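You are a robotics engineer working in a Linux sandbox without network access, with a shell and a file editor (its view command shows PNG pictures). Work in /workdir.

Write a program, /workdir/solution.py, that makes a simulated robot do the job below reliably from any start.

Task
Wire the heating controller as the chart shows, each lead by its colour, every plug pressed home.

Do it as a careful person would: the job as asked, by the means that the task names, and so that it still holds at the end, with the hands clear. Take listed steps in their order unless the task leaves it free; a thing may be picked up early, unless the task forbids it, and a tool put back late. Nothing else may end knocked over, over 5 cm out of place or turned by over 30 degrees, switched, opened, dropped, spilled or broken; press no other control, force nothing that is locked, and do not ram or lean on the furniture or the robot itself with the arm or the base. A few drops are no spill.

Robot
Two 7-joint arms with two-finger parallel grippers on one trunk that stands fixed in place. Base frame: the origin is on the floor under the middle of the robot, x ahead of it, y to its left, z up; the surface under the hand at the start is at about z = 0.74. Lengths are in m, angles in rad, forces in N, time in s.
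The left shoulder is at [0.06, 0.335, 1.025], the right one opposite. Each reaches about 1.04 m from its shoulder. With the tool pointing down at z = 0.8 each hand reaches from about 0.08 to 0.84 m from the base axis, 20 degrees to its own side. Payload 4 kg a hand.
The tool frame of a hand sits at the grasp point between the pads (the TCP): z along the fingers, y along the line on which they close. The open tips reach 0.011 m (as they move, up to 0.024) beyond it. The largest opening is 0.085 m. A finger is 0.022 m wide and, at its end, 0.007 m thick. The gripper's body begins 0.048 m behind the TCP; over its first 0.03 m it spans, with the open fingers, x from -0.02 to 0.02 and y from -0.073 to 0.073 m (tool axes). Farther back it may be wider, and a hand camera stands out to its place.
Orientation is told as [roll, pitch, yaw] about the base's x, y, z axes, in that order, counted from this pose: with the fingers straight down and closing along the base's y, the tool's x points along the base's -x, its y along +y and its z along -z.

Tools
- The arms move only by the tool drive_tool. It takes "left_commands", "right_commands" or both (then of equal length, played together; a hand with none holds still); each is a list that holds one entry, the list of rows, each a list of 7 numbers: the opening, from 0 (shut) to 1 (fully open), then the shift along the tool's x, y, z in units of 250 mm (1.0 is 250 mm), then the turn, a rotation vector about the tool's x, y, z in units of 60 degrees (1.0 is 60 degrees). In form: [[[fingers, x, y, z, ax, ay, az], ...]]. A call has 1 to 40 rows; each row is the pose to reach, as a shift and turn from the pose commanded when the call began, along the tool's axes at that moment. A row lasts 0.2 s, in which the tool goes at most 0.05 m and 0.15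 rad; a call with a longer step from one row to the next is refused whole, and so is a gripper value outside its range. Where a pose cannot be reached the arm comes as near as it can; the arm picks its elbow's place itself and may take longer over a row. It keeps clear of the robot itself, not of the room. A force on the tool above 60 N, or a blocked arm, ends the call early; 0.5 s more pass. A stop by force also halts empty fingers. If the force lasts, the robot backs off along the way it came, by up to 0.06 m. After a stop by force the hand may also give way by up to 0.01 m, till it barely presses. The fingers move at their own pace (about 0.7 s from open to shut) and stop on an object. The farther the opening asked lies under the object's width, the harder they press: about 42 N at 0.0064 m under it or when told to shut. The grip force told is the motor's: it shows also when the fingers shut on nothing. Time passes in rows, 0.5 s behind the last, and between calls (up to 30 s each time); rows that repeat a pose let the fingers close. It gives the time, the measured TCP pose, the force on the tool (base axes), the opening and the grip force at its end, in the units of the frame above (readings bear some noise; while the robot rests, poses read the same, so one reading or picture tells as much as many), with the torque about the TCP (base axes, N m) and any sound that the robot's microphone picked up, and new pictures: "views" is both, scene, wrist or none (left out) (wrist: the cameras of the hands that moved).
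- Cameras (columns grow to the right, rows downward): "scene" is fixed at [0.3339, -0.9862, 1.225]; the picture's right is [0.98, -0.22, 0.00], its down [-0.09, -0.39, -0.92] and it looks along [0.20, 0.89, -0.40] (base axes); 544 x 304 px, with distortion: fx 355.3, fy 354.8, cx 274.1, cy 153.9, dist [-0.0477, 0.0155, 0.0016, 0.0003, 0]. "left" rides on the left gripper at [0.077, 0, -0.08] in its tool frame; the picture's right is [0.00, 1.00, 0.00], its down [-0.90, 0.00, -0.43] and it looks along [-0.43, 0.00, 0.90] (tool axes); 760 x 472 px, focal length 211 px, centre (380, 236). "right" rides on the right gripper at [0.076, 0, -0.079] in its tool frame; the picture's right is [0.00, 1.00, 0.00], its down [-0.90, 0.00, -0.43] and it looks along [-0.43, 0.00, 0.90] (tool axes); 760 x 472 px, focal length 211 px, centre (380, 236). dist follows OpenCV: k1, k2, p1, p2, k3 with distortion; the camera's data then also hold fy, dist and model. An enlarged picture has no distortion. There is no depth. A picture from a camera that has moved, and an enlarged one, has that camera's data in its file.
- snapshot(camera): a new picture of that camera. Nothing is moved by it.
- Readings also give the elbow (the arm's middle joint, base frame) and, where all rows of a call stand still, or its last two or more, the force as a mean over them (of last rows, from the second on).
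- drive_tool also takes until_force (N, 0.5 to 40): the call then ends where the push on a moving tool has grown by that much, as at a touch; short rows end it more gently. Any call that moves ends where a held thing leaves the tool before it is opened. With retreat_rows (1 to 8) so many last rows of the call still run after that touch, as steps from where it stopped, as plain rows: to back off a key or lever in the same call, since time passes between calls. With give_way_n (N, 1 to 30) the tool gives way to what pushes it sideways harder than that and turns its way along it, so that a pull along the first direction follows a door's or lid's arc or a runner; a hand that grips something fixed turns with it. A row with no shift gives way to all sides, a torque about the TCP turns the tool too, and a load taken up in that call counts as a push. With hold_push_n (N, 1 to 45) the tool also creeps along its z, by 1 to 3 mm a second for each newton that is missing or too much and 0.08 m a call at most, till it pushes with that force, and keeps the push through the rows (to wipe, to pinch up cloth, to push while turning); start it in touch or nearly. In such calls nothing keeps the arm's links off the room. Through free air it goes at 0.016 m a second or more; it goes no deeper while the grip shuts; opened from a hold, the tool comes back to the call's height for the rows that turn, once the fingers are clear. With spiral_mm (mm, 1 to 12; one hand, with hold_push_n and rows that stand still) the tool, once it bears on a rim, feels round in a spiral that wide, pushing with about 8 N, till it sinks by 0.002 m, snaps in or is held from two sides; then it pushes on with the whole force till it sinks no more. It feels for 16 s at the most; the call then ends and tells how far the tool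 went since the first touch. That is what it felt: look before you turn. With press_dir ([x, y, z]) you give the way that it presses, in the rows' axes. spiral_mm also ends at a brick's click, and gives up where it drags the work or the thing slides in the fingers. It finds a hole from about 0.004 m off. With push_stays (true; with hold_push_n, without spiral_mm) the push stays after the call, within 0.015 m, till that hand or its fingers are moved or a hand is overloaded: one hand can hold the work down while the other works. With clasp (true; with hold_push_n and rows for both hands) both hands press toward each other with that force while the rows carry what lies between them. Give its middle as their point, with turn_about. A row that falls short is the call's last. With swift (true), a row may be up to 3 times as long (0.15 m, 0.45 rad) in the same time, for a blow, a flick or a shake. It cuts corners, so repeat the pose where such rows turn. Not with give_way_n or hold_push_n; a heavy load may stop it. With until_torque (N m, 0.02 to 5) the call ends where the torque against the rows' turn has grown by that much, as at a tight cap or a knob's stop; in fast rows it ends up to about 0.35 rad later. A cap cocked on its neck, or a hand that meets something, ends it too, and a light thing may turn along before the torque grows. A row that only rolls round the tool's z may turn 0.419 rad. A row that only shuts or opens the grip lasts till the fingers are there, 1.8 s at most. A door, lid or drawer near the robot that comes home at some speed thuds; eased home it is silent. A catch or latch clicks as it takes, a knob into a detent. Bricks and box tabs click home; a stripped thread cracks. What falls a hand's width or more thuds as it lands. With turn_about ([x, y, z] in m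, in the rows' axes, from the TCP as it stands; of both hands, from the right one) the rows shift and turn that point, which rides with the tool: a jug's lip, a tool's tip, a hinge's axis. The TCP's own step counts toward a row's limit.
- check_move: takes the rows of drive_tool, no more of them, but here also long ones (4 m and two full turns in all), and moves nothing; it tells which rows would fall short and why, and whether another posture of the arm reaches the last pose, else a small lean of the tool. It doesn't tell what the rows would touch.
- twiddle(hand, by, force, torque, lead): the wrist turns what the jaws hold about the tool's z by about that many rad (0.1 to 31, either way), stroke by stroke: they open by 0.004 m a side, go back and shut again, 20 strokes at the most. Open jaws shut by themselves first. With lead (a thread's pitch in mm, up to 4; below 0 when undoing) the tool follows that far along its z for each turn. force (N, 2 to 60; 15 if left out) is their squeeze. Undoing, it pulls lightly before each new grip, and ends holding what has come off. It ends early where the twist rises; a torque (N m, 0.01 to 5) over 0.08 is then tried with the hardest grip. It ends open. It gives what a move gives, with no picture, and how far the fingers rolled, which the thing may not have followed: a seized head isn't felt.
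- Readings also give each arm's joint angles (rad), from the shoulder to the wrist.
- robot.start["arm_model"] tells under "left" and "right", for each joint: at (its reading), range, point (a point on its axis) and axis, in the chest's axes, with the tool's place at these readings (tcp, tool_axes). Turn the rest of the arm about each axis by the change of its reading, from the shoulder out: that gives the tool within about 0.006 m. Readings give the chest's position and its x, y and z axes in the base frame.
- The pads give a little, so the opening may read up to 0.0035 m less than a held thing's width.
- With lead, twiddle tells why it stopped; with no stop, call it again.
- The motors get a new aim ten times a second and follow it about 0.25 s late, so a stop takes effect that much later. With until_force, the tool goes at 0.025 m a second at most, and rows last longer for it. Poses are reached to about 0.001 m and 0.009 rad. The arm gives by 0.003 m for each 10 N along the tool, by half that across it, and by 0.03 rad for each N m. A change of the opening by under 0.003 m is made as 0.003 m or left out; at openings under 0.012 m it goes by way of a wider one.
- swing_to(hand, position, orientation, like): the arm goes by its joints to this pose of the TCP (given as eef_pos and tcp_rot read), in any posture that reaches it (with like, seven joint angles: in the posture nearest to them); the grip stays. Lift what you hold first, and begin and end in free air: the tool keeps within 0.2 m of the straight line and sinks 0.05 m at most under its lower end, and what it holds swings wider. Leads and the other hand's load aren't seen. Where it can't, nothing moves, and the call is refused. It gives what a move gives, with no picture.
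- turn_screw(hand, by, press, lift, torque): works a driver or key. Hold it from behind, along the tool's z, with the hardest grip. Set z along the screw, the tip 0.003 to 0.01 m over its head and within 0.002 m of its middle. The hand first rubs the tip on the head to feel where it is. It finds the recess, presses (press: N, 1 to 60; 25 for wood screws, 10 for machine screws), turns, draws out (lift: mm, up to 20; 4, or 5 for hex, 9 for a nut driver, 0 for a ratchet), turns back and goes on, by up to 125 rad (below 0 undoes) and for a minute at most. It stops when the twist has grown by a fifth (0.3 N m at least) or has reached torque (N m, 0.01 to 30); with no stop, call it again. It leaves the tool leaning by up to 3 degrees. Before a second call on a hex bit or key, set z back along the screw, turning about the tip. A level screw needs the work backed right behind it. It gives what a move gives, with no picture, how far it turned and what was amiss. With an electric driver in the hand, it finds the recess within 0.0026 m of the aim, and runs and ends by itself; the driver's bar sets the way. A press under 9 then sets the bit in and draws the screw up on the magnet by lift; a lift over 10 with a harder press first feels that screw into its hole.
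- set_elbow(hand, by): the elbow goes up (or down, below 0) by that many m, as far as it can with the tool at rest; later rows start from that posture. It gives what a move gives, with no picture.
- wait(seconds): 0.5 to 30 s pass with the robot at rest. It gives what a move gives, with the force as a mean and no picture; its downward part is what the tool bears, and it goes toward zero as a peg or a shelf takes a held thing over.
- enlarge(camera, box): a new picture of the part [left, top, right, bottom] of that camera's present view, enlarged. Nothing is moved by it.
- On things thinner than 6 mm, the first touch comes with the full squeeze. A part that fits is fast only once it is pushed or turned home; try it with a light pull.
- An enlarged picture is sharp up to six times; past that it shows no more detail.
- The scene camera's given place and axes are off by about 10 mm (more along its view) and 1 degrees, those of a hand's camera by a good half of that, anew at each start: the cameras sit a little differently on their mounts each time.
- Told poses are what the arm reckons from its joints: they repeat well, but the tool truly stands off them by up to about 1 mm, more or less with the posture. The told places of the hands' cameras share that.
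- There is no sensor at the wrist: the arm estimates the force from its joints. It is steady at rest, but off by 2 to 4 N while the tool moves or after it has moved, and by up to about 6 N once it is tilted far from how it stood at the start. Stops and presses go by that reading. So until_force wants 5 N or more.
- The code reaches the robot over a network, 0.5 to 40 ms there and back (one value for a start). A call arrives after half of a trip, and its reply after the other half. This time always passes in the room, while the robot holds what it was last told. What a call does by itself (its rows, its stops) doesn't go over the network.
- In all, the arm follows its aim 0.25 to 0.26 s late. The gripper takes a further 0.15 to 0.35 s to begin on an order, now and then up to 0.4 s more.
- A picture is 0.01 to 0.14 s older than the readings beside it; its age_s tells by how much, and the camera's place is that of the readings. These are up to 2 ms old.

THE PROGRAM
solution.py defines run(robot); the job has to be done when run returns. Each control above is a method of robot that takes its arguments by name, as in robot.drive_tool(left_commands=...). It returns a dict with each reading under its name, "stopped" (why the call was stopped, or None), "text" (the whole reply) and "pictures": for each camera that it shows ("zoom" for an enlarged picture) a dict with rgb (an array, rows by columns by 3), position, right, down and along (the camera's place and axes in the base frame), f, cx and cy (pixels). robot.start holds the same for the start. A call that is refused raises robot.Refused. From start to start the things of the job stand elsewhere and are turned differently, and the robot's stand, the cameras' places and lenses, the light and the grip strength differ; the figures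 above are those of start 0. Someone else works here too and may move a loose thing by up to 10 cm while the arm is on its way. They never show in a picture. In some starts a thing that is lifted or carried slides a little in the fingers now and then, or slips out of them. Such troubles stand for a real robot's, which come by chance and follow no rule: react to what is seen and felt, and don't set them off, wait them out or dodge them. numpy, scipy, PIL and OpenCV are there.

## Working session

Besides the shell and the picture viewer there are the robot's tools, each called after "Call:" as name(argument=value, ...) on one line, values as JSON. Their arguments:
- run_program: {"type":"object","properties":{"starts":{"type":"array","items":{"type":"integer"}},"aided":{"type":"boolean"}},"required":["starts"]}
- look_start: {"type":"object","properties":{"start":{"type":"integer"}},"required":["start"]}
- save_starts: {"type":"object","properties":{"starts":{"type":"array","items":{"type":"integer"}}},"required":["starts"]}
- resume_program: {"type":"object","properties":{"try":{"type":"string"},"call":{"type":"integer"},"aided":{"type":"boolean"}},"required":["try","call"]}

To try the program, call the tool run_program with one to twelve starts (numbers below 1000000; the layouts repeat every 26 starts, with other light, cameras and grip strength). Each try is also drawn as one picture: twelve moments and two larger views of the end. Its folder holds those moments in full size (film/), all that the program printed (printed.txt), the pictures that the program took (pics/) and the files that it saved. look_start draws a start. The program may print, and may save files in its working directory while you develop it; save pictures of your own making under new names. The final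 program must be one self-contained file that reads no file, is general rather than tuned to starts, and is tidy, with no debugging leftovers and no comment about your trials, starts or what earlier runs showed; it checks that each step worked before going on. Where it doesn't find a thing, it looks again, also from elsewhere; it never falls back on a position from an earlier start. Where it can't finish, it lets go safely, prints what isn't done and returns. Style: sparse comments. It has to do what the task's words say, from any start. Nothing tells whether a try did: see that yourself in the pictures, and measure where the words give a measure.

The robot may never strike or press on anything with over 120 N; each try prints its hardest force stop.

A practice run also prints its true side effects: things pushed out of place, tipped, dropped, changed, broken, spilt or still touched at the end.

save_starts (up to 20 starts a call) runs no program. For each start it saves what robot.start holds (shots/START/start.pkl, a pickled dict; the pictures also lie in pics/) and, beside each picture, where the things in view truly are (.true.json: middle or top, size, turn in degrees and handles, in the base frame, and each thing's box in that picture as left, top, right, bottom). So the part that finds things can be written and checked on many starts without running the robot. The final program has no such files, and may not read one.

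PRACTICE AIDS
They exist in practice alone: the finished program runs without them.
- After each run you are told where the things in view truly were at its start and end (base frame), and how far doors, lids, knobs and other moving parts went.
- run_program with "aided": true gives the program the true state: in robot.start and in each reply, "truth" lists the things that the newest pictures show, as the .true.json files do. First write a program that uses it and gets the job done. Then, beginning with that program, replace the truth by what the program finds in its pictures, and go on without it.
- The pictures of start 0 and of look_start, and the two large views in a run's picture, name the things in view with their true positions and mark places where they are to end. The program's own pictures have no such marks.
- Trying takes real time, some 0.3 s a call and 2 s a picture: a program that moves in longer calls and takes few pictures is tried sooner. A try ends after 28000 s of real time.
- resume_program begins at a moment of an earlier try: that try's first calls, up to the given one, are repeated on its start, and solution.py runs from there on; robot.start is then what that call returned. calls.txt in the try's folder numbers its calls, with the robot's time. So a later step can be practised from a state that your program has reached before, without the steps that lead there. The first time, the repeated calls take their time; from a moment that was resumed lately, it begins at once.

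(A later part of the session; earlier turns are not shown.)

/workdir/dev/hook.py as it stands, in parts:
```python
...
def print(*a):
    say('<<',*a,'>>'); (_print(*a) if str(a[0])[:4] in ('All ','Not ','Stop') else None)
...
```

View /workdir/tmp/endpics_044.png

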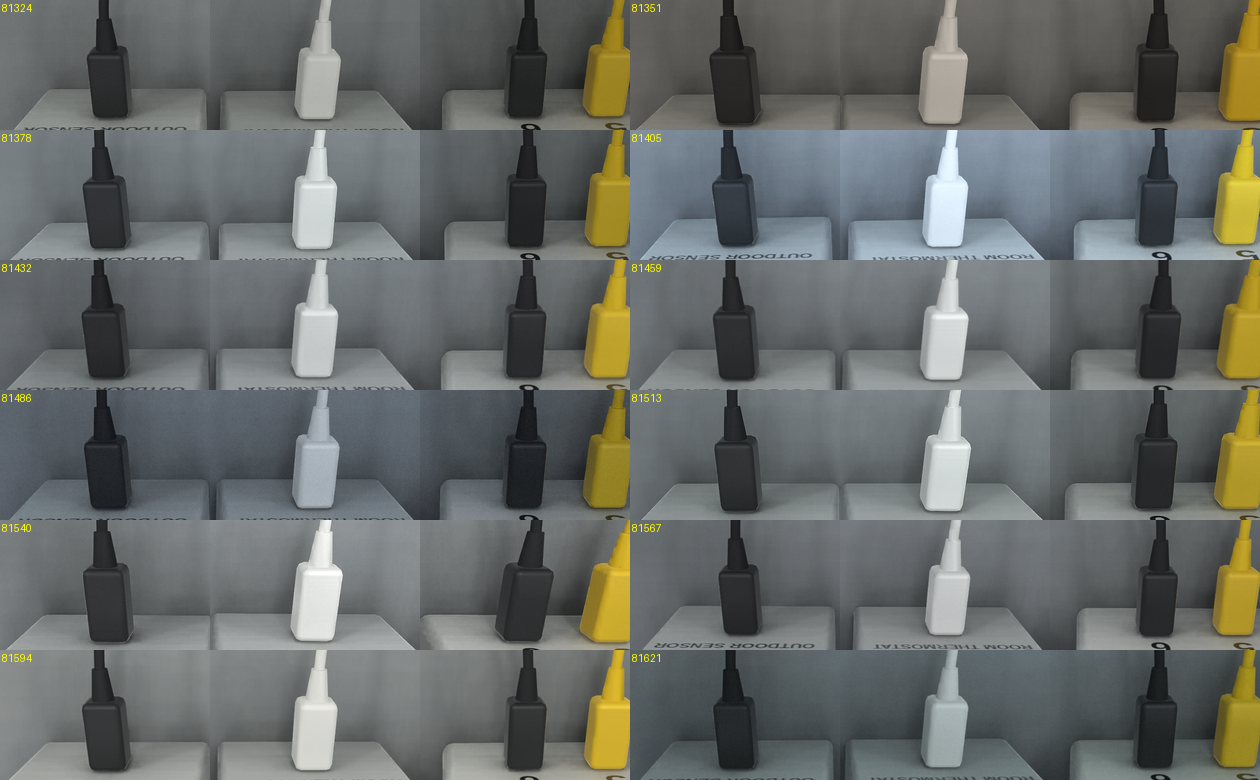

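Call:
run_program(starts=[81648,81675,81702,81729,81756,81783,81810,81837,81864,81891,81918,81945])

```text
start 81648: the program ran to its end; ended at 553 s after 355 calls; force stops 0; side effects: none; picture: runs/045_start81648/film.png
truly, at the start (base frame, m): red lead middle [0.448, 0.202, 0.745]; red lead plug middle [0.588, 0.251, 0.747], turned -84.0 degrees; red lead plug middle [0.569, 0.166, 0.747], turned -81.0 degrees; blue lead middle [0.532, 0.27, 0.743]; blue lead plug middle [0.672, 0.297, 0.747], turned -95.0 degrees; blue lead plug middle [0.653, 0.217, 0.747], turned -91.0 degrees; yellow lead middle [0.457, 0.111, 0.744]; yellow lead plug middle [0.58, 0.114, 0.748], turned -109.0 degrees; yellow lead plug middle [0.587, 0.039, 0.747], turned -107.0 degrees; green lead middle [0.512, -0.244, 0.743]; green lead plug middle [0.646, -0.212, 0.747], turned -93.0 degrees; green lead plug middle [0.641, -0.292, 0.747], turned -93.0 degrees; white lead middle [0.503, -0.075, 0.743]; white lead plug middle [0.64, -0.081, 0.747], turned -109.0 degrees; white lead plug middle [0.613, -0.157, 0.747], turned -109.0 degrees; black lead middle [0.511, -0.396, 0.743]
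truly, at the end (base frame, m): red lead middle [0.606, 0.24, 0.757]; red lead plug middle [0.711, 0.395, 0.774], turned -89.0 degrees; red lead plug middle [0.711, 0.085, 0.774], turned -90.0 degrees; blue lead middle [0.597, 0.155, 0.755]; blue lead plug middle [0.711, 0.29, 0.774], turned -90.0 degrees; blue lead plug middle [0.711, 0.017, 0.774], turned -91.0 degrees; yellow lead middle [0.592, 0.065, 0.754]; yellow lead plug middle [0.71, 0.185, 0.775], turned -90.0 degrees; yellow lead plug middle [0.711, -0.051, 0.774], turned -90.0 degrees; green lead middle [0.592, -0.064, 0.756]; green lead plug middle [0.711, 0.051, 0.774], turned -90.0 degrees; green lead plug middle [0.711, -0.185, 0.774], turned -90.0 degrees; white lead middle [0.597, -0.151, 0.755]; white lead plug middle [0.711, -0.017, 0.774], turned -90.0 degrees; white lead plug middle [0.71, -0.29, 0.774], turned -90.0 degrees; black lead middle [0.605, -0.24, 0.757]
green plug, port 2: the plug is under a cord
yellow plug, tank sensor: it could be taken by its front only, and was laid in the open
green plug, port 2: its cord runs under another lead
green plug, port 2: its cord runs under another lead
All twelve plugs are home.

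start 81675: the program ran to its end; ended at 1091 s after 682 calls; force stops 1, the hardest at 135 N; side effects: none; picture: runs/045_start81675/film.png
truly, at the start (base frame, m): red lead middle [0.401, 0.23, 0.744]; red lead plug middle [0.534, 0.246, 0.747], turned -99.0 degrees; red lead plug middle [0.524, 0.167, 0.747], turned -100.0 degrees; blue lead middle [0.38, 0.317, 0.744]; blue lead plug middle [0.499, 0.402, 0.747], turned -70.0 degrees; blue lead plug middle [0.51, 0.314, 0.748], turned -67.0 degrees; yellow lead middle [0.456, 0.025, 0.744]; yellow lead plug middle [0.572, 0.101, 0.747], turned -73.0 degrees; yellow lead plug middle [0.591, 0.026, 0.747], turned -74.0 degrees; green lead middle [0.372, -0.073, 0.743]; green lead plug middle [0.51, -0.073, 0.747], turned -108.0 degrees; green lead plug middle [0.486, -0.149, 0.747], turned -107.0 degrees; white lead middle [0.481, -0.054, 0.744]; white lead plug middle [0.617, -0.077, 0.747], turned -112.0 degrees; white lead plug middle [0.58, -0.147, 0.747], turned -117.0 degrees; black lead middle [0.484, -0.323, 0.743]
truly, at the end (base frame, m): red lead middle [0.559, 0.253, 0.754]; red lead plug middle [0.661, 0.395, 0.774], turned -90.0 degrees; red lead plug middle [0.66, 0.086, 0.774], turned -93.0 degrees; blue lead middle [0.549, 0.16, 0.756]; blue lead plug middle [0.661, 0.29, 0.774], turned -90.0 degrees; blue lead plug middle [0.661, 0.017, 0.774], turned -90.0 degrees; yellow lead middle [0.541, 0.069, 0.755]; yellow lead plug middle [0.661, 0.184, 0.774], turned -88.0 degrees; yellow lead plug middle [0.661, -0.051, 0.774], turned -90.0 degrees; green lead middle [0.545, -0.083, 0.753]; green lead plug middle [0.661, 0.051, 0.774], turned -90.0 degrees; green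 lead plug middle [0.661, -0.185, 0.774], turned -89.0 degrees; white lead middle [0.553, -0.141, 0.758]; white lead plug middle [0.661, -0.017, 0.774], turned -90.0 degrees; white lead plug middle [0.661, -0.29, 0.774], turned -91.0 degrees; black lead middle [0.555, -0.239, 0.756]
yellow plug, tank sensor: its cord runs under another lead
white plug, port 4: the plug sits too askew in the fingers
red plug, heating pump: its cord runs under another lead
red plug, heating pump: its cord runs under another lead
red plug, heating pump: no hand can take the plug where it lies
yellow plug, port 5: its cord runs under another lead
white plug, port 4: its cord runs under another lead
yellow plug, port 5: its cord runs under another lead
white plug, port 4: the plug is under a cord
red plug, heating pump: the fingers met something beside the plug
blue plug, hall valve: its cord runs under another lead
blue plug, hall valve: its cord runs under another lead
white plug, port 4: its cord runs under another lead
blue plug, hall valve: its cord runs under another lead
blue plug, hall valve: its cord runs under another lead
red plug, heating pump: its cord runs under another lead
blue plug, hall valve: its cord runs under another lead
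red plug, heating pump: the fingers missed the plug
red plug, heating pump: the cord is not where it was seen
red plug, heating pump: its cord runs under another lead
red plug, heating pump: its cord runs under another lead
All twelve plugs are home.

start 81702: the program ran to its end; ended at 495 s after 303 calls; force stops 0; side effects: none; picture: runs/045_start81702/film.png
truly, at the start (base frame, m): red lead middle [0.375, 0.124, 0.743]; red lead plug middle [0.512, 0.128, 0.747], turned -105.0 degrees; red lead plug middle [0.492, 0.051, 0.747], turned -105.0 degrees; blue lead middle [0.368, 0.285, 0.743]; blue lead plug middle [0.498, 0.329, 0.747], turned -88.0 degrees; blue lead plug middle [0.501, 0.249, 0.747], turned -88.0 degrees; yellow lead middle [0.461, -0.026, 0.743]; yellow lead plug middle [0.593, 0.012, 0.747], turned -91.0 degrees; yellow lead plug middle [0.592, -0.068, 0.747], turned -91.0 degrees; green lead middle [0.439, -0.297, 0.744]; green lead plug middle [0.576, -0.305, 0.747], turned -111.0 degrees; green lead plug middle [0.548, -0.381, 0.747], turned -110.0 degrees; white lead middle [0.494, -0.269, 0.743]; white lead plug middle [0.581, -0.16, 0.747], turned -60.0 degrees; white lead plug middle [0.624, -0.228, 0.747], turned -60.0 degrees; black lead middle [0.461, -0.422, 0.743]
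truly, at the end (base frame, m): red lead middle [0.555, 0.14, 0.755]; red lead plug middle [0.661, 0.295, 0.774], turned -90.0 degrees; red lead plug middle [0.661, -0.015, 0.774], turned -91.0 degrees; blue lead middle [0.547, 0.054, 0.757]; blue lead plug middle [0.661, 0.19, 0.774], turned -90.0 degrees; blue lead plug middle [0.661, -0.083, 0.774], turned -90.0 degrees; yellow lead middle [0.541, -0.034, 0.755]; yellow lead plug middle [0.661, 0.085, 0.774], turned -90.0 degrees; yellow lead plug middle [0.661, -0.151, 0.774], turned -90.0 degrees; green lead middle [0.541, -0.172, 0.755]; green lead plug middle [0.661, -0.049, 0.774], turned -90.0 degrees; green lead plug middle [0.661, -0.285, 0.774], turned -90.0 degrees; white lead middle [0.548, -0.25, 0.755]; white lead plug middle [0.661, -0.117, 0.774], turned -90.0 degrees; white lead plug middle [0.661, -0.39, 0.774], turned -90.0 degrees; black lead middle [0.555, -0.339, 0.757]
blue plug, port 3: its cord runs under another lead
All twelve plugs are home.

start 81729: the program ran to its end; ended at 554 s after 341 calls; force stops 0; side effects: none; picture: runs/045_start81729/film.png
truly, at the start (base frame, m): red lead middle [0.513, 0.126, 0.743]; red lead plug middle [0.647, 0.155, 0.747], turned -95.0 degrees; red lead plug middle [0.64, 0.076, 0.747], turned -95.0 degrees; blue lead middle [0.508, 0.28, 0.743]; blue lead plug middle [0.593, 0.387, 0.747], turned -55.0 degrees; blue lead plug middle [0.639, 0.322, 0.747], turned -55.0 degrees; yellow lead middle [0.495, 0.089, 0.744]; yellow lead plug middle [0.629, 0.12, 0.747], turned -94.0 degrees; yellow lead plug middle [0.623, 0.04, 0.747], turned -95.0 degrees; green lead middle [0.459, -0.253, 0.745]; green lead plug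 middle [0.566, -0.166, 0.747], turned -70.0 degrees; green lead plug middle [0.595, -0.241, 0.748], turned -66.0 degrees; white lead middle [0.508, -0.153, 0.743]; white lead plug middle [0.626, -0.078, 0.747], turned -74.0 degrees; white lead plug middle [0.642, -0.157, 0.747], turned -70.0 degrees; black lead middle [0.536, -0.35, 0.744]
truly, at the end (base frame, m): red lead middle [0.605, 0.24, 0.755]; red lead plug middle [0.711, 0.394, 0.774], turned -89.0 degrees; red lead plug middle [0.711, 0.085, 0.774], turned -90.0 degrees; blue lead middle [0.597, 0.154, 0.757]; blue lead plug middle [0.711, 0.29, 0.774], turned -90.0 degrees; blue lead plug middle [0.711, 0.017, 0.774], turned -90.0 degrees; yellow lead middle [0.591, 0.067, 0.754]; yellow lead plug middle [0.711, 0.185, 0.774], turned -90.0 degrees; yellow lead plug middle [0.711, -0.051, 0.774], turned -90.0 degrees; green lead middle [0.595, -0.069, 0.754]; green lead plug middle [0.711, 0.051, 0.774], turned -89.0 degrees; green lead plug middle [0.71, -0.184, 0.774], turned -93.0 degrees; white lead middle [0.597, -0.152, 0.756]; white lead plug middle [0.711, -0.017, 0.774], turned -90.0 degrees; white lead plug middle [0.711, -0.29, 0.774], turned -90.0 degrees; black lead middle [0.625, -0.231, 0.76]
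blue plug, port 3: its cord runs under another lead
black plug, port 6: no hand can take the plug where it lies
white plug, room thermostat: the plug is under a cord
All twelve plugs are home.

start 81756: the program ran to its end; ended at 552 s after 340 calls; force stops 0; side effects: none; picture: runs/045_start81756/film.png
truly, at the start (base frame, m): red lead middle [0.538, 0.131, 0.743]; red lead plug middle [0.65, 0.198, 0.747], turned -68.0 degrees; red lead plug middle [0.68, 0.124, 0.747], turned -69.0 degrees; blue lead middle [0.541, 0.3, 0.743]; blue lead plug middle [0.644, 0.39, 0.747], turned -66.0 degrees; blue lead plug middle [0.677, 0.318, 0.747], turned -66.0 degrees; yellow lead middle [0.49, -0.017, 0.744]; yellow lead plug middle [0.58, 0.086, 0.747], turned -57.0 degrees; yellow lead plug middle [0.623, 0.02, 0.747], turned -58.0 degrees; green lead middle [0.461, -0.215, 0.743]; green lead plug middle [0.595, -0.244, 0.747], turned -119.0 degrees; green lead plug middle [0.556, -0.314, 0.747], turned -119.0 degrees; white lead middle [0.502, -0.069, 0.744]; white lead plug middle [0.639, -0.054, 0.748], turned -101.0 degrees; white lead plug middle [0.623, -0.133, 0.747], turned -99.0 degrees; black lead middle [0.51, -0.364, 0.743]
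truly, at the end (base frame, m): red lead middle [0.606, 0.195, 0.756]; red lead plug middle [0.711, 0.345, 0.774], turned -90.0 degrees; red lead plug middle [0.711, 0.035, 0.774], turned -90.0 degrees; blue lead middle [0.598, 0.107, 0.754]; blue lead plug middle [0.711, 0.24, 0.774], turned -90.0 degrees; blue lead plug middle [0.711, -0.033, 0.774], turned -90.0 degrees; yellow lead middle [0.605, -0.018, 0.758]; yellow lead plug middle [0.711, 0.135, 0.774], turned -89.0 degrees; yellow lead plug middle [0.711, -0.101, 0.774], turned -89.0 degrees; green lead middle [0.594, -0.114, 0.756]; green lead plug middle [0.711, 0.001, 0.774], turned -90.0 degrees; green lead plug middle [0.711, -0.235, 0.774], turned -90.0 degrees; white lead middle [0.602, -0.196, 0.755]; white lead plug middle [0.711, -0.067, 0.774], turned -90.0 degrees; white lead plug middle [0.711, -0.34, 0.774], turned -91.0 degrees; black lead middle [0.605, -0.29, 0.757]
green plug, port 2: its cord runs under another lead
yellow plug, tank sensor: its cord runs under another lead
blue plug, port 3: the plug sits too askew in the fingers
All twelve plugs are home.

start 81783: the program ran to its end; ended at 636 s after 407 calls; force stops 0; side effects: none; picture: runs/045_start81783/film.png
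truly, at the start (base frame, m): red lead middle [0.33, 0.14, 0.743]; red lead plug middle [0.456, 0.193, 0.747], turned -84.0 degrees; red lead plug middle [0.464, 0.114, 0.747], turned -84.0 degrees; blue lead middle [0.407, 0.266, 0.743]; blue lead plug middle [0.509, 0.357, 0.747], turned -65.0 degrees; blue lead plug middle [0.543, 0.285, 0.747], turned -65.0 degrees; yellow lead middle [0.434, 0.074, 0.743]; yellow lead plug middle [0.557, 0.147, 0.747], turned -106.0 degrees; yellow lead plug middle [0.535, 0.071, 0.747], turned -106.0 degrees; green lead middle [0.287, -0.121, 0.741]; green lead plug middle [0.423, -0.136, 0.747], turned -113.0 degrees; green lead plug middle [0.392, -0.209, 0.748], turned -113.0 degrees; white lead middle [0.402, -0.174, 0.743]; white lead plug middle [0.511, -0.092, 0.747], turned -70.0 degrees; white lead plug middle [0.539, -0.167, 0.747], turned -70.0 degrees; black lead middle [0.356, -0.433, 0.743]
truly, at the end (base frame, m): red lead middle [0.506, 0.189, 0.754]; red lead plug middle [0.611, 0.345, 0.774], turned -90.0 degrees; red lead plug middle [0.611, 0.035, 0.774], turned -90.0 degrees; blue lead middle [0.497, 0.103, 0.756]; blue lead plug middle [0.611, 0.24, 0.774], turned -90.0 degrees; blue lead plug middle [0.611, -0.033, 0.774], turned -91.0 degrees; yellow lead middle [0.501, -0.012, 0.757]; yellow lead plug middle [0.61, 0.135, 0.773], turned -89.0 degrees; yellow lead plug middle [0.611, -0.101, 0.774], turned -90.0 degrees; green lead middle [0.491, -0.115, 0.755]; green lead plug middle [0.611, 0.001, 0.774], turned -90.0 degrees; green lead plug middle [0.611, -0.235, 0.774], turned -90.0 degrees; white lead middle [0.497, -0.202, 0.754]; white lead plug middle [0.611, -0.067, 0.774], turned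 -90.0 degrees; white lead plug middle [0.611, -0.34, 0.774], turned -90.0 degrees; black lead middle [0.505, -0.29, 0.757]
yellow plug, port 5: the plug is under a cord
yellow plug, port 5: the plug is under a cord
yellow plug, port 5: its cord runs under another lead
yellow plug, port 5: its cord runs under another lead
yellow plug, port 5: the plug is under a cord
All twelve plugs are home.

start 81810: the program ran to its end; ended at 492 s after 306 calls; force stops 0; side effects: none; picture: runs/045_start81810/film.png
truly, at the start (base frame, m): red lead middle [0.499, 0.143, 0.743]; red lead plug middle [0.633, 0.172, 0.747], turned -95.0 degrees; red lead plug middle [0.627, 0.092, 0.747], turned -95.0 degrees; blue lead middle [0.38, 0.3, 0.743]; blue lead plug middle [0.516, 0.316, 0.747], turned -100.0 degrees; blue lead plug middle [0.502, 0.237, 0.747], turned -100.0 degrees; yellow lead middle [0.404, 0.0, 0.743]; yellow lead plug middle [0.541, 0.005, 0.747], turned -105.0 degrees; yellow lead plug middle [0.521, -0.072, 0.747], turned -105.0 degrees; green lead middle [0.391, -0.337, 0.743]; green lead plug middle [0.522, -0.298, 0.747], turned -90.0 degrees; green lead plug middle [0.522, -0.378, 0.747], turned -90.0 degrees; white lead middle [0.48, -0.141, 0.743]; white lead plug middle [0.601, -0.062, 0.747], turned -87.0 degrees; white lead plug middle [0.606, -0.142, 0.747], turned -87.0 degrees; black lead middle [0.448, -0.494, 0.743]
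truly, at the end (base frame, m): red lead middle [0.556, 0.139, 0.755]; red lead plug middle [0.661, 0.295, 0.774], turned -90.0 degrees; red lead plug middle [0.661, -0.015, 0.774], turned -90.0 degrees; blue lead middle [0.547, 0.054, 0.757]; blue lead plug middle [0.661, 0.19, 0.774], turned -90.0 degrees; blue lead plug middle [0.661, -0.083, 0.774], turned -90.0 degrees; yellow lead middle [0.541, -0.033, 0.755]; yellow lead plug middle [0.661, 0.085, 0.774], turned -90.0 degrees; yellow lead plug middle [0.661, -0.151, 0.774], turned -90.0 degrees; green lead middle [0.544, -0.162, 0.756]; green lead plug middle [0.661, -0.049, 0.774], turned -90.0 degrees; green lead plug middle [0.661, -0.285, 0.774], turned -90.0 degrees; white lead middle [0.549, -0.264, 0.755]; white lead plug middle [0.661, -0.117, 0.774], turned -90.0 degrees; white lead plug middle [0.661, -0.39, 0.774], turned -90.0 degrees; black lead middle [0.555, -0.339, 0.757]
green plug, port 2: its cord runs under another lead
All twelve plugs are home.

start 81837: the program ran to its end; ended at 522 s after 321 calls; force stops 0; side effects: none; picture: runs/045_start81837/film.png
truly, at the start (base frame, m): red lead middle [0.423, 0.215, 0.743]; red lead plug middle [0.539, 0.288, 0.747], turned -75.0 degrees; red lead plug middle [0.56, 0.21, 0.747], turned -75.0 degrees; blue lead middle [0.509, 0.486, 0.743]; blue lead plug middle [0.647, 0.482, 0.747], turned -109.0 degrees; blue lead plug middle [0.621, 0.406, 0.747], turned -109.0 degrees; yellow lead middle [0.533, 0.195, 0.743]; yellow lead plug middle [0.661, 0.244, 0.747], turned -86.0 degrees; yellow lead plug middle [0.666, 0.164, 0.747], turned -86.0 degrees; green lead middle [0.548, -0.237, 0.743]; green lead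 plug middle [0.632, -0.128, 0.747], turned -61.0 degrees; green lead plug middle [0.671, -0.199, 0.747], turned -61.0 degrees; white lead middle [0.471, 0.053, 0.743]; white lead plug middle [0.606, 0.031, 0.747], turned -116.0 degrees; white lead plug middle [0.571, -0.041, 0.747], turned -116.0 degrees; black lead middle [0.467, -0.271, 0.743]
truly, at the end (base frame, m): red lead middle [0.606, 0.289, 0.754]; red lead plug middle [0.711, 0.445, 0.774], turned -90.0 degrees; red lead plug middle [0.711, 0.135, 0.774], turned -90.0 degrees; blue lead middle [0.631, 0.206, 0.766]; blue lead plug middle [0.711, 0.34, 0.774], turned -89.0 degrees; blue lead plug middle [0.711, 0.067, 0.774], turned -90.0 degrees; yellow lead middle [0.591, 0.113, 0.754]; yellow lead plug middle [0.711, 0.235, 0.774], turned -90.0 degrees; yellow lead plug middle [0.711, -0.001, 0.774], turned -90.0 degrees; green lead middle [0.594, -0.027, 0.755]; green lead plug middle [0.711, 0.101, 0.774], turned -89.0 degrees; green lead plug middle [0.711, -0.135, 0.774], turned -90.0 degrees; white lead middle [0.598, -0.1, 0.756]; white lead plug middle [0.711, 0.033, 0.774], turned -90.0 degrees; white lead plug middle [0.711, -0.24, 0.774], turned -90.0 degrees; black lead middle [0.605, -0.19, 0.756]
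red plug, heating pump: its cord runs under another lead
white plug, room thermostat: its cord runs under another lead
All twelve plugs are home.

start 81864: the program ran to its end; ended at 640 s after 411 calls; force stops 0; side effects: none; picture: runs/045_start81864/film.png
truly, at the start (base frame, m): red lead middle [0.369, 0.166, 0.743]; red lead plug middle [0.503, 0.195, 0.747], turned -95.0 degrees; red lead plug middle [0.497, 0.116, 0.747], turned -95.0 degrees; blue lead middle [0.364, 0.309, 0.743]; blue lead plug middle [0.501, 0.31, 0.747], turned -106.0 degrees; blue lead plug middle [0.478, 0.234, 0.747], turned -106.0 degrees; yellow lead middle [0.413, -0.053, 0.743]; yellow lead plug middle [0.547, -0.022, 0.747], turned -94.0 degrees; yellow lead plug middle [0.542, -0.101, 0.747], turned -94.0 degrees; green lead middle [0.427, -0.266, 0.744]; green lead plug middle [0.565, -0.258, 0.747], turned -99.0 degrees; green lead plug middle [0.543, -0.336, 0.747], turned -101.0 degrees; white lead middle [0.422, -0.251, 0.743]; white lead plug middle [0.545, -0.22, 0.747], turned -94.0 degrees; white lead plug middle [0.56, -0.299, 0.747], turned -99.0 degrees; black lead middle [0.36, -0.372, 0.743]
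truly, at the end (base frame, m): red lead middle [0.505, 0.14, 0.757]; red lead plug middle [0.611, 0.295, 0.774], turned -90.0 degrees; red lead plug middle [0.611, -0.015, 0.774], turned -90.0 degrees; blue lead middle [0.496, 0.055, 0.756]; blue lead plug middle [0.61, 0.189, 0.774], turned -87.0 degrees; blue lead plug middle [0.611, -0.083, 0.774], turned -90.0 degrees; yellow lead middle [0.491, -0.034, 0.753]; yellow lead plug middle [0.611, 0.085, 0.774], turned -90.0 degrees; yellow lead plug middle [0.611, -0.151, 0.774], turned -90.0 degrees; green lead middle [0.491, -0.168, 0.755]; green lead plug middle [0.611, -0.049, 0.774], turned -90.0 degrees; green lead plug middle [0.611, -0.285, 0.774], turned -91.0 degrees; white lead middle [0.497, -0.25, 0.757]; white lead plug middle [0.611, -0.117, 0.774], turned -90.0 degrees; white lead plug middle [0.611, -0.39, 0.774], turned -90.0 degrees; black lead middle [0.505, -0.341, 0.756]
red plug, heating pump: the plug is under a cord
white plug, room thermostat: its cord runs under another lead
white plug, port 4: the plug slipped out of the fingers
red plug, port 1: its cord runs under another lead
red plug, heating pump: its cord runs under another lead
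white plug, room thermostat: the plug is under a cord
All twelve plugs are home.

start 81891: the program ran to its end; ended at 600 s after 370 calls; force stops 0; side effects: none; picture: runs/045_start81891/film.png
truly, at the start (base frame, m): red lead middle [0.394, 0.204, 0.743]; red lead plug middle [0.505, 0.283, 0.747], turned -72.0 degrees; red lead plug middle [0.531, 0.207, 0.747], turned -75.0 degrees; blue lead middle [0.473, 0.437, 0.743]; blue lead plug middle [0.61, 0.44, 0.747], turned -106.0 degrees; blue lead plug middle [0.588, 0.363, 0.747], turned -106.0 degrees; yellow lead middle [0.501, 0.205, 0.744]; yellow lead plug middle [0.633, 0.243, 0.747], turned -91.0 degrees; yellow lead plug middle [0.632, 0.163, 0.747], turned -91.0 degrees; green lead middle [0.458, -0.178, 0.743]; green lead plug middle [0.584, -0.124, 0.747], turned -84.0 degrees; green lead plug middle [0.593, -0.203, 0.747], turned -84.0 degrees; white lead middle [0.477, 0.099, 0.743]; white lead plug middle [0.616, 0.114, 0.747], turned -101.0 degrees; white lead plug middle [0.596, 0.036, 0.747], turned -104.0 degrees; black lead middle [0.332, -0.346, 0.741]
truly, at the end (base frame, m): red lead middle [0.555, 0.29, 0.757]; red lead plug middle [0.661, 0.445, 0.774], turned -89.0 degrees; red lead plug middle [0.661, 0.135, 0.774], turned -90.0 degrees; blue lead middle [0.547, 0.203, 0.755]; blue lead plug middle [0.661, 0.34, 0.774], turned -90.0 degrees; blue lead plug middle [0.661, 0.067, 0.774], turned -90.0 degrees; yellow lead middle [0.541, 0.115, 0.755]; yellow lead plug middle [0.661, 0.235, 0.774], turned -90.0 degrees; yellow lead plug middle [0.661, -0.001, 0.774], turned -90.0 degrees; green lead middle [0.543, -0.01, 0.756]; green lead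 plug middle [0.661, 0.101, 0.774], turned -90.0 degrees; green lead plug middle [0.661, -0.135, 0.774], turned -90.0 degrees; white lead middle [0.547, -0.102, 0.755]; white lead plug middle [0.661, 0.033, 0.774], turned -89.0 degrees; white lead plug middle [0.661, -0.24, 0.774], turned -91.0 degrees; black lead middle [0.555, -0.19, 0.757]
green plug, port 2: its cord runs under another lead
red plug, port 1: a cord lies between a finger and the plug
red plug, port 1: its cord runs under another lead
green plug, port 2: its cord runs under another lead
red plug, heating pump: its cord runs under another lead
All twelve plugs are home.

start 81918: the program ran to its end; ended at 499 s after 307 calls; force stops 0; side effects: none; picture: runs/045_start81918/film.png
truly, at the start (base frame, m): red lead middle [0.41, 0.072, 0.743]; red lead plug middle [0.54, 0.116, 0.747], turned -89.0 degrees; red lead plug middle [0.542, 0.036, 0.747], turned -89.0 degrees; blue lead middle [0.346, 0.288, 0.743]; blue lead plug middle [0.483, 0.275, 0.747], turned -112.0 degrees; blue lead plug middle [0.452, 0.201, 0.747], turned -112.0 degrees; yellow lead middle [0.376, -0.177, 0.744]; yellow lead plug middle [0.511, -0.148, 0.747], turned -95.0 degrees; yellow lead plug middle [0.504, -0.228, 0.747], turned -95.0 degrees; green lead middle [0.413, -0.392, 0.743]; green lead plug middle [0.534, -0.32, 0.747], turned -74.0 degrees; green lead plug middle [0.547, -0.399, 0.747], turned -78.0 degrees; white lead middle [0.449, -0.213, 0.743]; white lead plug middle [0.581, -0.177, 0.747], turned -91.0 degrees; white lead plug middle [0.58, -0.257, 0.747], turned -91.0 degrees; black lead middle [0.351, -0.516, 0.743]
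truly, at the end (base frame, m): red lead middle [0.506, 0.089, 0.755]; red lead plug middle [0.611, 0.245, 0.774], turned -90.0 degrees; red lead plug middle [0.611, -0.065, 0.774], turned -90.0 degrees; blue lead middle [0.496, 0.004, 0.757]; blue lead plug middle [0.611, 0.14, 0.774], turned -90.0 degrees; blue lead plug middle [0.611, -0.133, 0.774], turned -90.0 degrees; yellow lead middle [0.491, -0.083, 0.754]; yellow lead plug middle [0.611, 0.035, 0.774], turned -90.0 degrees; yellow lead plug middle [0.611, -0.201, 0.774], turned -90.0 degrees; green lead middle [0.493, -0.231, 0.755]; green lead plug middle [0.611, -0.099, 0.774], turned -90.0 degrees; green lead plug middle [0.611, -0.335, 0.774], turned -90.0 degrees; white lead middle [0.501, -0.29, 0.757]; white lead plug middle [0.611, -0.167, 0.774], turned -90.0 degrees; white lead plug middle [0.611, -0.44, 0.774], turned -91.0 degrees; black lead middle [0.505, -0.389, 0.757]
white plug, port 4: its cord runs under another lead
All twelve plugs are home.

start 81945: the program ran to its end; ended at 530 s after 333 calls; force stops 0; side effects: none; picture: runs/045_start81945/film.png
truly, at the start (base frame, m): red lead middle [0.443, 0.081, 0.743]; red lead plug middle [0.537, 0.18, 0.747], turned -61.0 degrees; red lead plug middle [0.576, 0.11, 0.748], turned -61.0 degrees; blue lead middle [0.515, 0.264, 0.743]; blue lead plug middle [0.652, 0.258, 0.747], turned -109.0 degrees; blue lead plug middle [0.626, 0.183, 0.747], turned -109.0 degrees; yellow lead middle [0.511, 0.044, 0.744]; yellow lead plug middle [0.647, 0.067, 0.747], turned -98.0 degrees; yellow lead plug middle [0.636, -0.012, 0.747], turned -98.0 degrees; green lead middle [0.443, -0.206, 0.744]; green lead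 plug middle [0.563, -0.131, 0.747], turned -74.0 degrees; green lead plug middle [0.576, -0.21, 0.747], turned -72.0 degrees; white lead middle [0.516, -0.13, 0.743]; white lead plug middle [0.67, -0.122, 0.747], turned -104.0 degrees; white lead plug middle [0.615, -0.192, 0.747], turned -88.0 degrees; black lead middle [0.41, -0.325, 0.743]
truly, at the end (base frame, m): red lead middle [0.605, 0.189, 0.756]; red lead plug middle [0.711, 0.345, 0.774], turned -90.0 degrees; red lead plug middle [0.711, 0.035, 0.773], turned -90.0 degrees; blue lead middle [0.597, 0.104, 0.756]; blue lead plug middle [0.711, 0.24, 0.774], turned -90.0 degrees; blue lead plug middle [0.711, -0.033, 0.774], turned -91.0 degrees; yellow lead middle [0.592, 0.025, 0.754]; yellow lead plug middle [0.711, 0.135, 0.773], turned -90.0 degrees; yellow lead plug middle [0.711, -0.101, 0.774], turned -90.0 degrees; green lead middle [0.591, -0.122, 0.755]; green lead plug middle [0.711, 0.001, 0.774], turned -90.0 degrees; green lead plug middle [0.711, -0.235, 0.774], turned -90.0 degrees; white lead middle [0.597, -0.202, 0.755]; white lead plug middle [0.711, -0.067, 0.774], turned -90.0 degrees; white lead plug middle [0.711, -0.34, 0.774], turned -91.0 degrees; black lead middle [0.605, -0.29, 0.757]
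red plug, port 1: its cord runs under another lead
red plug, port 1: its cord runs under another lead
red plug, port 1: its cord runs under another lead
All twelve plugs are home.
```

```bash
cd /workdir && d=runs/045_start81675 && wc -l $d/calls.txt && grep -n -i "force\b.*above\|stopped\|stop" $d/calls.txt | cut -c1-260 | head -40; sed -n 1,6p $d/calls.txt | cut -c1-300
```

```text
682 runs/045_start81675/calls.txt
1 1.8 s drive_tool
2 2.7 s drive_tool
3 15.6 s swing_to
4 16.5 s drive_tool
5 31.3 s swing_to
6 33.4 s drive_tool
```

```bash
cd /workdir && ls src dev tmp | head -150; cat dev/build.sh
```

```text
dev:
ba0.py
ba1.py
base0.py
build.sh
ed.py
hook.py
lib.py
meas.py
mkresume.py
mont.py
ov.py
resume.py

src:
10_head.py
20_rig.py
30_sockets.py
40_plugs.py
45_edges.py
50_plan.py
60_job.py

tmp:
a.png
acc.py
arc.py
b.png
base_resume.py
bl.py
blk.py
cal0.pkl
cal1.pkl
cal2.pkl
cl.py
col.py
det.py
e.py
edge.py
endpics.py
endpics_044.png
exp1.py
expA.py
fq.py
g.py
harm.py
harm.txt
ih.py
ih2.py
ihc.py
iht.py
ihv.py
ihz.py
ims.pkl
insp.pkl
insp.py
jt.py
lay.py
mem.py
mp.py
ovs.py
pins.py
pl.py
prof.py
rep.py
rows.py
sc0.png
sc1.png
sc2.png
sib.npy
sib.py
slope.py
solution_018.py
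solution_025.py
solution_027.py
solution_029.py
solution_037.py
solution_039.py
solution_044.py
src_018
src_025
src_027
src_029
src_039
src_044
st.py
sum.py
tug.py
#!/bin/sh
cd /workdir
if [ "$1" = final ]; then cat src/*.py | grep -v '#dev$' > solution.py; else cat src/*.py dev/hook.py > solution.py; fi
python -m py_compile solution.py && rm -rf __pycache__
```

```bash
cd /workdir && d=runs/045_start81675 && cat dev/hook.py dev/resume.py dev/mkresume.py; diff -r src tmp/src_044 && echo same; awk '{print $4,$5,$6,$7,$8,$9}' $d/calls.txt | sort | uniq -c; ls $d; cat tmp/mp.py
```

```text
# ---- development only ----
import pickle, time, sys
np.set_printoptions(precision=4,suppress=True,linewidth=200)
LOG=[]
NOTE={}
ROW=[None]; SIGHT=[]
_look=Rig.look
def _look2(self,hand,zoom,point=None,place=(0.5,0.5),corrected=True):
    v=_look(self,hand,zoom,point,place,corrected)
    if corrected:
        LOG.append(dict(by=sys._getframe(1).f_code.co_name,hand=hand,view=(cv2.imencode('.png',v.rgb)[1],v.camera.p,v.camera.R,v.f,v.middle),mount=self.mount[hand].copy(),tool=(self.pose(hand).p,self.pose(hand).R),width=self.width(hand),time=self.reading['time'],truth=self.robot.truth,point=point,note=dict(NOTE)))
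    return v
Rig.look=_look2
_srun=Survey.run
def _srun2(self):
    ROW[0]=_srun(self); SIGHT.extend((h,(v.camera.p,v.camera.R,v.f,v.middle),w,p) for h,v,w,p in self.sightings); return ROW[0]
Survey.run=_srun2
class _Robot:
    def __init__(self,robot): self.r=robot; self.truth=robot.start.get('truth')
    def __getattr__(self,n): return getattr(self.r,n)
    def enlarge(self,**kw):
        r=self.r.enlarge(**kw); self.truth=r.get('truth'); return r
_out=open('detail.txt','w')
def say(*a): _out.write(' '.join(map(str,a))+' '); _out.flush()
_print=print
def print(*a):
    say('<<',*a,'>>'); (_print(*a) if str(a[0])[:4] in ('All ','Not ','Stop') else None)
NOW=[0]
SCENES={}
def note_plan(job,planner,socket):
    loose=frozenset(planner.scene.plugs); NOW[0]=job.rig.reading['time']
    say("\n%.0f %s (%.1f/%.1f)" % (NOW[0], socket[:7], planner.cost(socket, loose)-1.01*planner.rests[loose-{socket}], planner.cost(socket, loose)))
    NOTE.update(socket=socket, colour=COLOUR_AT[socket])
    SCENES[NOTE['n']]=dict(socket=socket,plugs={s:(p.pose.p,p.pose.R,p.quality) for s,p in planner.scene.plugs.items()})
_run=run
def run(robot):
    try: _run(_Robot(robot))
    finally: pickle.dump(dict(joints=JOINTS,log=LOG,sight=SIGHT,scenes=SCENES,row=ROW[0] and (ROW[0].p,ROW[0].R)),open('log.pkl','wb'))
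Rig.force=lambda self,hand: np.array(self.reading[hand + "_wrist_force"], float)
JOINTS=[]
_drive=Rig.drive
def _drive2(self,paths,*a,**k):
    r=_drive(self,paths,*a,**k)
    f=sys._getframe(1)
    while f.f_code.co_name in ('move','grip','relax'): f=f.f_back
    JOINTS.append((self.reading['time'],f.f_code.co_name,{h:(self.reading[h+'_joint angles'],self.reading[h+'_eef_pos'],self.reading[h+'_tcp_rot'],self.reading[h+'_elbow']) for h in HANDS},'out of reach' in self.reading['text']))
    return r
Rig.drive=_drive2

_rig_init=Rig.__init__
def _rig_init2(self,robot):
    class S: pass
    st=dict(robot.wait(seconds=0.5)); st['pictures']={}
    for h in HANDS:
        r=robot.snapshot(camera=h); st['pictures'][h]=r['pictures'][h]
    s=S(); s.start=st; _rig_init(self,s); self.robot=robot
Rig.__init__=_rig_init2
_job_init=Job.__init__
def _job_init2(self,rig):
    _job_init(self,rig); self.seated=set(SEATED)
Job.__init__=_job_init2
def _survey3(self):
    self.rig.mount={h:np.array(m) for h,m in MOUNT.items()}
    ROW[0]=Pose(np.array(ROWP[0]),np.array(ROWP[1])); return ROW[0]
Survey.run=_survey3
import sys,subprocess; sys.path.insert(0,'/workdir/tmp')
from rep import *
run,t=sys.argv[1],float(sys.argv[2])
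L=getlog(run); g=min(groups(L),key=lambda g:abs(g[0]['time']-t))
subprocess.run(['dev/build.sh'])
with open('solution.py','a') as f:
    f.write(open('dev/resume.py').read())
    f.write('SEATED=%r\nMOUNT=%r\nROWP=%r\n'%(g[0]['note']['seated'],{e['hand']:e['mount'].tolist() for e in g},[x.tolist() for x in L['row']]))
print(g[0]['time'],[l for l in open(f'runs/{run}/calls.txt') if abs(float(l.split()[1])-g[0]['time'])<0.3] )
same
     68 check_move     
    444 drive_tool     
    168 enlarge     
      2 swing_to     
calls.txt
film
film.png
pics
printed.txt
solution.py
import sys,cv2,numpy as np,glob
run=sys.argv[1]; ids=[int(a) for a in sys.argv[2].split(',')]; cols=int(sys.argv[3]) if len(sys.argv)>3 else 3
w=1500//cols
ims=[]
for n in ids:
    im=cv2.imread(f'/workdir/runs/{run}/pics/{n:03d}_zoom.png'); im=cv2.resize(im,(w,int(w*472/760)),interpolation=cv2.INTER_AREA)
    cv2.putText(im,str(n),(5,20),0,0.7,(0,255,255),2); ims.append(im)
while len(ims)%cols: ims.append(ims[0]*0)
cv2.imwrite('/workdir/tmp/a.png',np.vstack([np.hstack(ims[i:i+cols]) for i in range(0,len(ims),cols)]))
```

View /workdir/runs/045_start81675/film.png

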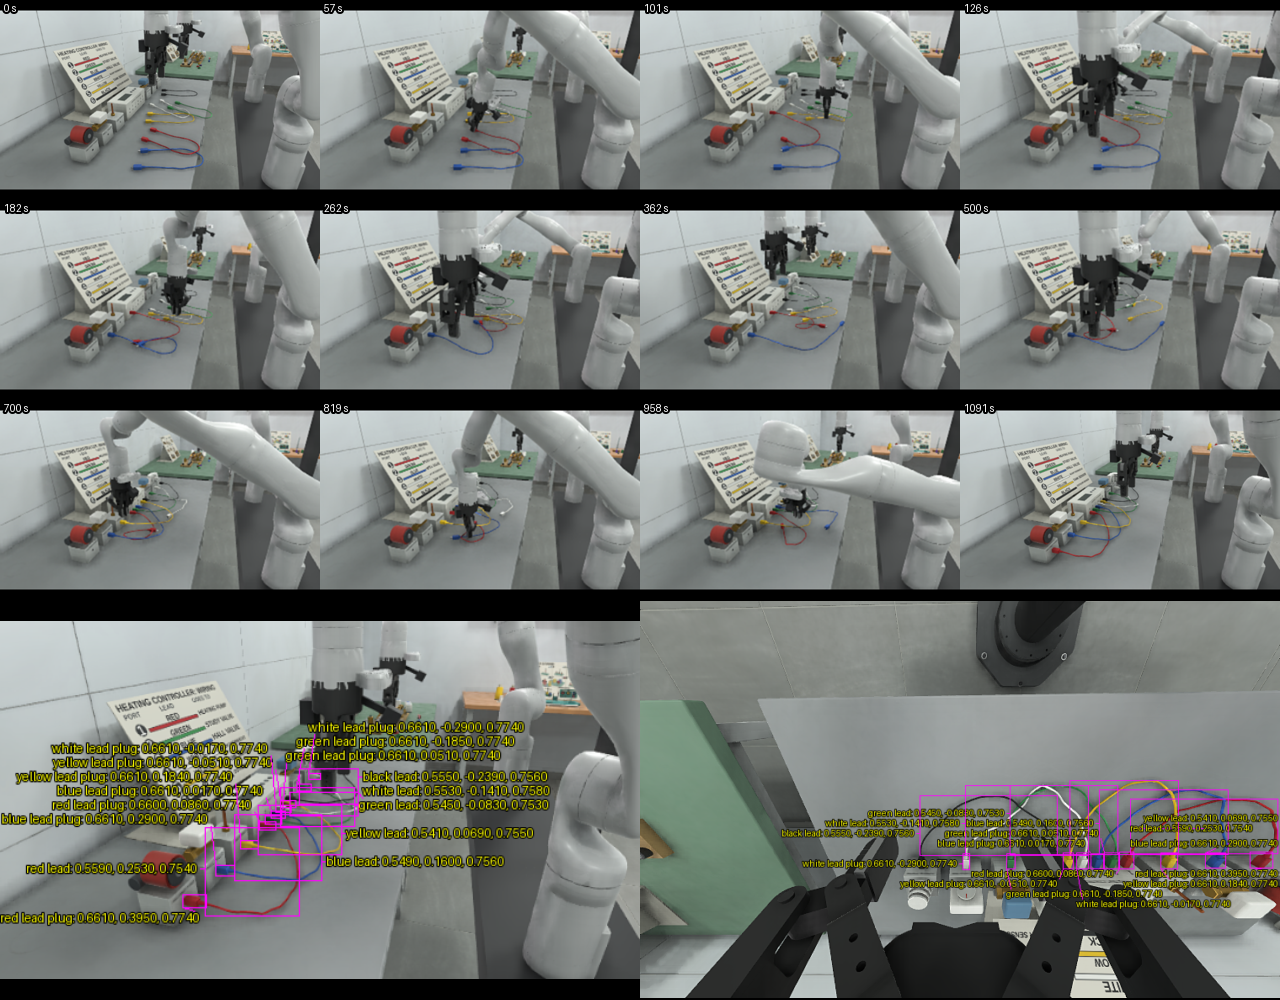

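```bash
cd /workdir && d=runs/045_start81675 && python3 - <<'EOF'
import json,glob,os
d='runs/045_start81675'
L=[l.split() for l in open(d+'/calls.txt')]
prev=0;line=''
for n,t,_,k in L:
    n=int(n);t=float(t)
    if k=='enlarge':
        j=json.load(open(f'{d}/pics/{n:03d}_zoom.json')) if os.path.exists(f'{d}/pics/{n:03d}_zoom.json') else None
        z=round(j['f']/211,1) if j else 0
        if z<2 and not line.endswith('O '):
            print(line); line=f'{n}@{t:.0f}: '
        line+= 'O ' if z<2 else f'[{n} z{z} {j["position"][0]:.2f},{j["position"][1]:.2f}] '
    elif k=='check_move': line+='c '
    else: line+=f'{t-prev:.1f} '
    prev=t
print(line)
EOF
```

```text
1.8 0.9 12.9 0.9 14.8 2.1 
7@33: O O [9 z2.0 0.39,0.15] [10 z2.0 0.39,0.15] 1.8 [12 z2.0 0.39,-0.15] 
13@36: O 2.0 
15@38: O O 2.7 
18@40: O O 1.8 
21@42: O O 2.0 
24@44: O O c 2.3 
28@51: O 1.9 2.7 1.3 1.5 6.7 1.3 
35@66: O c 1.0 1.7 1.5 1.1 1.7 1.3 0.9 2.3 
45@79: O O c 2.7 
49@87: O 1.4 2.5 1.5 1.7 6.5 1.3 1.3 1.3 2.3 [59 z4.5 0.41,0.07] 
60@108: O c 2.7 
63@113: O 2.0 2.7 1.3 1.5 4.2 1.3 
70@126: O c 1.5 0.9 2.5 1.8 1.2 1.2 2.3 
79@139: O O c 2.7 
83@145: O 1.9 2.7 1.3 1.7 8.0 1.3 
90@162: O c 1.1 1.7 1.5 1.1 1.3 1.4 0.9 2.3 
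100@175: O [101 z4.5 0.40,0.37] c 3.5 
104@182: O 1.5 2.7 1.1 1.7 5.5 1.3 1.3 1.3 2.7 
114@201: O O c 2.6 
118@207: O 2.2 2.5 1.3 1.5 7.0 1.4 
125@223: O c 1.1 1.7 1.6 1.0 1.4 1.3 0.9 2.4 
135@235: O O c 2.5 
139@241: O 2.1 2.7 1.3 1.5 8.6 1.4 
146@258: O c 1.1 1.7 1.5 1.1 1.3 1.3 0.9 2.3 
156@271: O O c 2.6 
160@276: O 1.8 2.7 1.5 1.5 7.8 1.3 
167@293: O c 0.9 1.7 1.6 1.1 1.3 1.3 0.9 2.3 
177@305: O O c 2.9 
181@311: O 1.8 2.5 1.4 1.5 4.9 1.3 
188@324: O c 0.9 1.7 1.5 1.1 1.3 1.4 0.8 2.4 
198@336: O O c 2.7 
202@342: O 1.5 2.7 1.1 1.7 6.7 1.1 1.4 1.1 2.3 [212 z4.5 0.54,-0.26] 
213@363: O 2.4 
215@365: O O 2.9 
218@369: O O 2.4 
221@372: O O 3.2 
224@376: O O c c c c c c c 2.7 
234@381: O 1.4 2.7 1.5 1.7 8.6 1.1 1.3 1.3 1.1 2.3 
245@404: O O 2.2 
248@408: O O c 2.7 
252@413: O 1.5 2.7 1.5 1.7 6.5 1.3 1.3 1.1 2.3 
262@433: O O 2.4 
265@437: O O c 3.3 [269 z4.5 0.44,0.16] 1.9 2.7 1.5 1.5 7.3 1.3 
276@458: O c 0.9 1.8 1.5 1.1 1.3 1.3 0.9 2.5 
286@471: O O 2.2 
289@474: O O c 3.1 
293@480: O 1.5 2.7 1.5 1.7 8.5 1.2 1.3 1.3 1.1 2.3 
304@504: O O 2.1 
307@506: O O c 2.7 
311@512: O 1.4 2.6 1.2 1.8 7.5 1.3 1.3 1.1 2.3 
321@532: O O 2.1 
324@535: O O c 4.7 
328@542: O 1.7 2.7 1.4 1.5 13.1 1.3 
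335@563: O c 1.1 1.7 1.5 1.1 1.3 1.3 0.9 2.4 
345@576: O O c 2.7 
349@580: O 1.9 0.7 c 2.3 
354@586: O 1.5 2.7 1.1 1.7 5.7 1.3 1.3 1.1 2.3 
364@604: O O c 2.9 
368@608: O 1.8 2.7 1.3 1.5 11.0 1.3 
375@628: O c 1.1 1.8 1.5 1.1 1.1 1.3 0.9 2.3 
385@640: O O c 3.8 
389@645: O 1.9 2.7 1.7 1.5 12.1 1.3 [396 z4.5 0.41,-0.22] c 1.1 1.7 1.5 1.1 1.3 1.3 0.9 2.3 
406@678: O O c 4.9 1.9 [411 z4.5 0.36,-0.26] 1.9 3.0 1.3 1.3 c c c c c c c c c c c c 5.5 
429@700: O 1.5 2.5 1.7 1.7 6.5 1.1 1.3 1.1 2.3 
439@720: O O [441 z6.0 0.54,0.19] 2.1 
443@722: O O O O O O O c 3.1 1.3 2.5 1.3 1.3 1.3 0.9 2.3 
459@737: O O c 2.9 
463@743: O 1.4 2.8 1.3 1.7 5.7 1.3 1.3 1.3 2.3 
473@762: O O c 2.9 
477@767: O 1.4 2.8 1.3 1.7 3.7 1.3 1.3 1.1 2.3 [487 z6.0 0.59,-0.34] 
488@784: O c 3.7 [491 z6.0 0.59,0.13] 1.5 2.5 1.3 1.7 5.5 1.3 1.3 1.2 3.0 
501@809: O O c 2.7 
505@814: O 1.5 2.7 1.1 1.7 3.7 1.1 1.3 1.1 2.3 
515@830: O O c 3.1 
519@836: O 1.5 2.7 1.3 1.7 8.5 1.1 1.3 1.3 1.3 2.5 
530@859: O O c 3.1 
534@864: O 1.5 2.5 1.3 1.7 6.8 1.2 1.4 1.1 2.3 
544@883: O O c 3.7 
548@888: O 1.9 2.5 1.3 1.3 1.1 1.6 9.3 1.3 
557@908: O c 1.1 1.7 1.5 1.1 1.6 1.4 1.1 2.3 
567@921: O [568 z4.5 0.38,0.07] c 3.1 
571@926: O 1.5 2.5 1.5 1.7 4.5 1.4 1.3 1.1 2.3 
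581@944: O O c 4.3 
585@949: O 1.8 3.5 1.1 1.3 1.3 1.3 0.9 c 2.3 
595@964: O 1.4 0.8 3.5 
599@969: O O c 3.7 
603@974: O 1.7 2.7 1.3 1.5 13.6 1.3 
610@996: O c 1.1 1.7 1.5 1.1 1.3 1.3 0.9 2.4 
620@1008: O O c 2.3 
624@1012: O 1.4 2.7 1.3 1.7 6.8 1.3 1.3 1.2 2.4 
634@1032: O O c 2.5 
638@1036: O 1.5 2.7 1.3 1.7 5.5 1.4 1.3 1.2 2.3 
648@1055: O O c 2.5 
652@1058: O 1.8 2.7 1.5 1.5 4.6 1.3 
659@1072: O c 0.9 1.7 1.5 1.1 1.3 1.3 1.1 2.3 
669@1084: O O O O 2.1 
674@1087: O O O [677 z4.5 0.44,0.26] 
678@1088: O O O O 3.2 
```

```bash
cd /workdir && d=runs/045_start81675 && sed -n '406,416p;581,598p' $d/calls.txt | tr '\n' ';'; ls $d/pics | grep png | tr '\n' ' ' | cut -c1-3000 | sed 's/_zoom.png//g'; cat > solution.py <<'EOF'
def run(robot):
    print(robot.start.get("text"))
EOF
```

```text
406 678.5 s enlarge;407 679.0 s enlarge;408 679.3 s check_move;409 684.2 s drive_tool;410 686.1 s drive_tool;411 686.1 s enlarge;412 688.0 s drive_tool;413 691.0 s drive_tool;414 692.3 s drive_tool;415 693.6 s drive_tool;416 694.3 s check_move;581 944.1 s enlarge;582 944.6 s enlarge;583 944.9 s check_move;584 949.2 s drive_tool;585 949.2 s enlarge;586 951.0 s drive_tool;587 954.5 s drive_tool;588 955.6 s drive_tool;589 956.9 s drive_tool;590 958.2 s drive_tool;591 959.5 s drive_tool;592 960.4 s drive_tool;593 961.4 s check_move;594 963.7 s drive_tool;595 963.7 s enlarge;596 965.1 s drive_tool;597 965.9 s drive_tool;598 969.4 s drive_tool;000_left.png 000_right.png 000_scene.png 009 010 011 012 014 015 018 019 021 022 024 025 028 029 033 042 054 055 059 072 073 077 086 096 097 101 110 121 122 126 137 138 142 150 161 162 165 173 184 185 189 197 207 208 212 220 230 231 235 246 247 249 250 252 253 255 256 258 259 269 281 282 284 285 288 299 300 302 303 306 314 324 325 328 329 332 344 345 347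 348 351 362 363 365 366 369 377 387 388 391 396 407 408 411 419 429 430 433 441 451 452 456 475 485 486 487 489 490 491 492 493 494 495 506 507 510 520 521 524 535 536 539 549 550 553 564 565 568 579 580 584 594 595 598 607 618 619 622 632 633 636 647 651 652 655 662 672 673 677 687 688 691 701 702 705 713 723 724 725 726 728 729 730 731 732 733 734 735 
```

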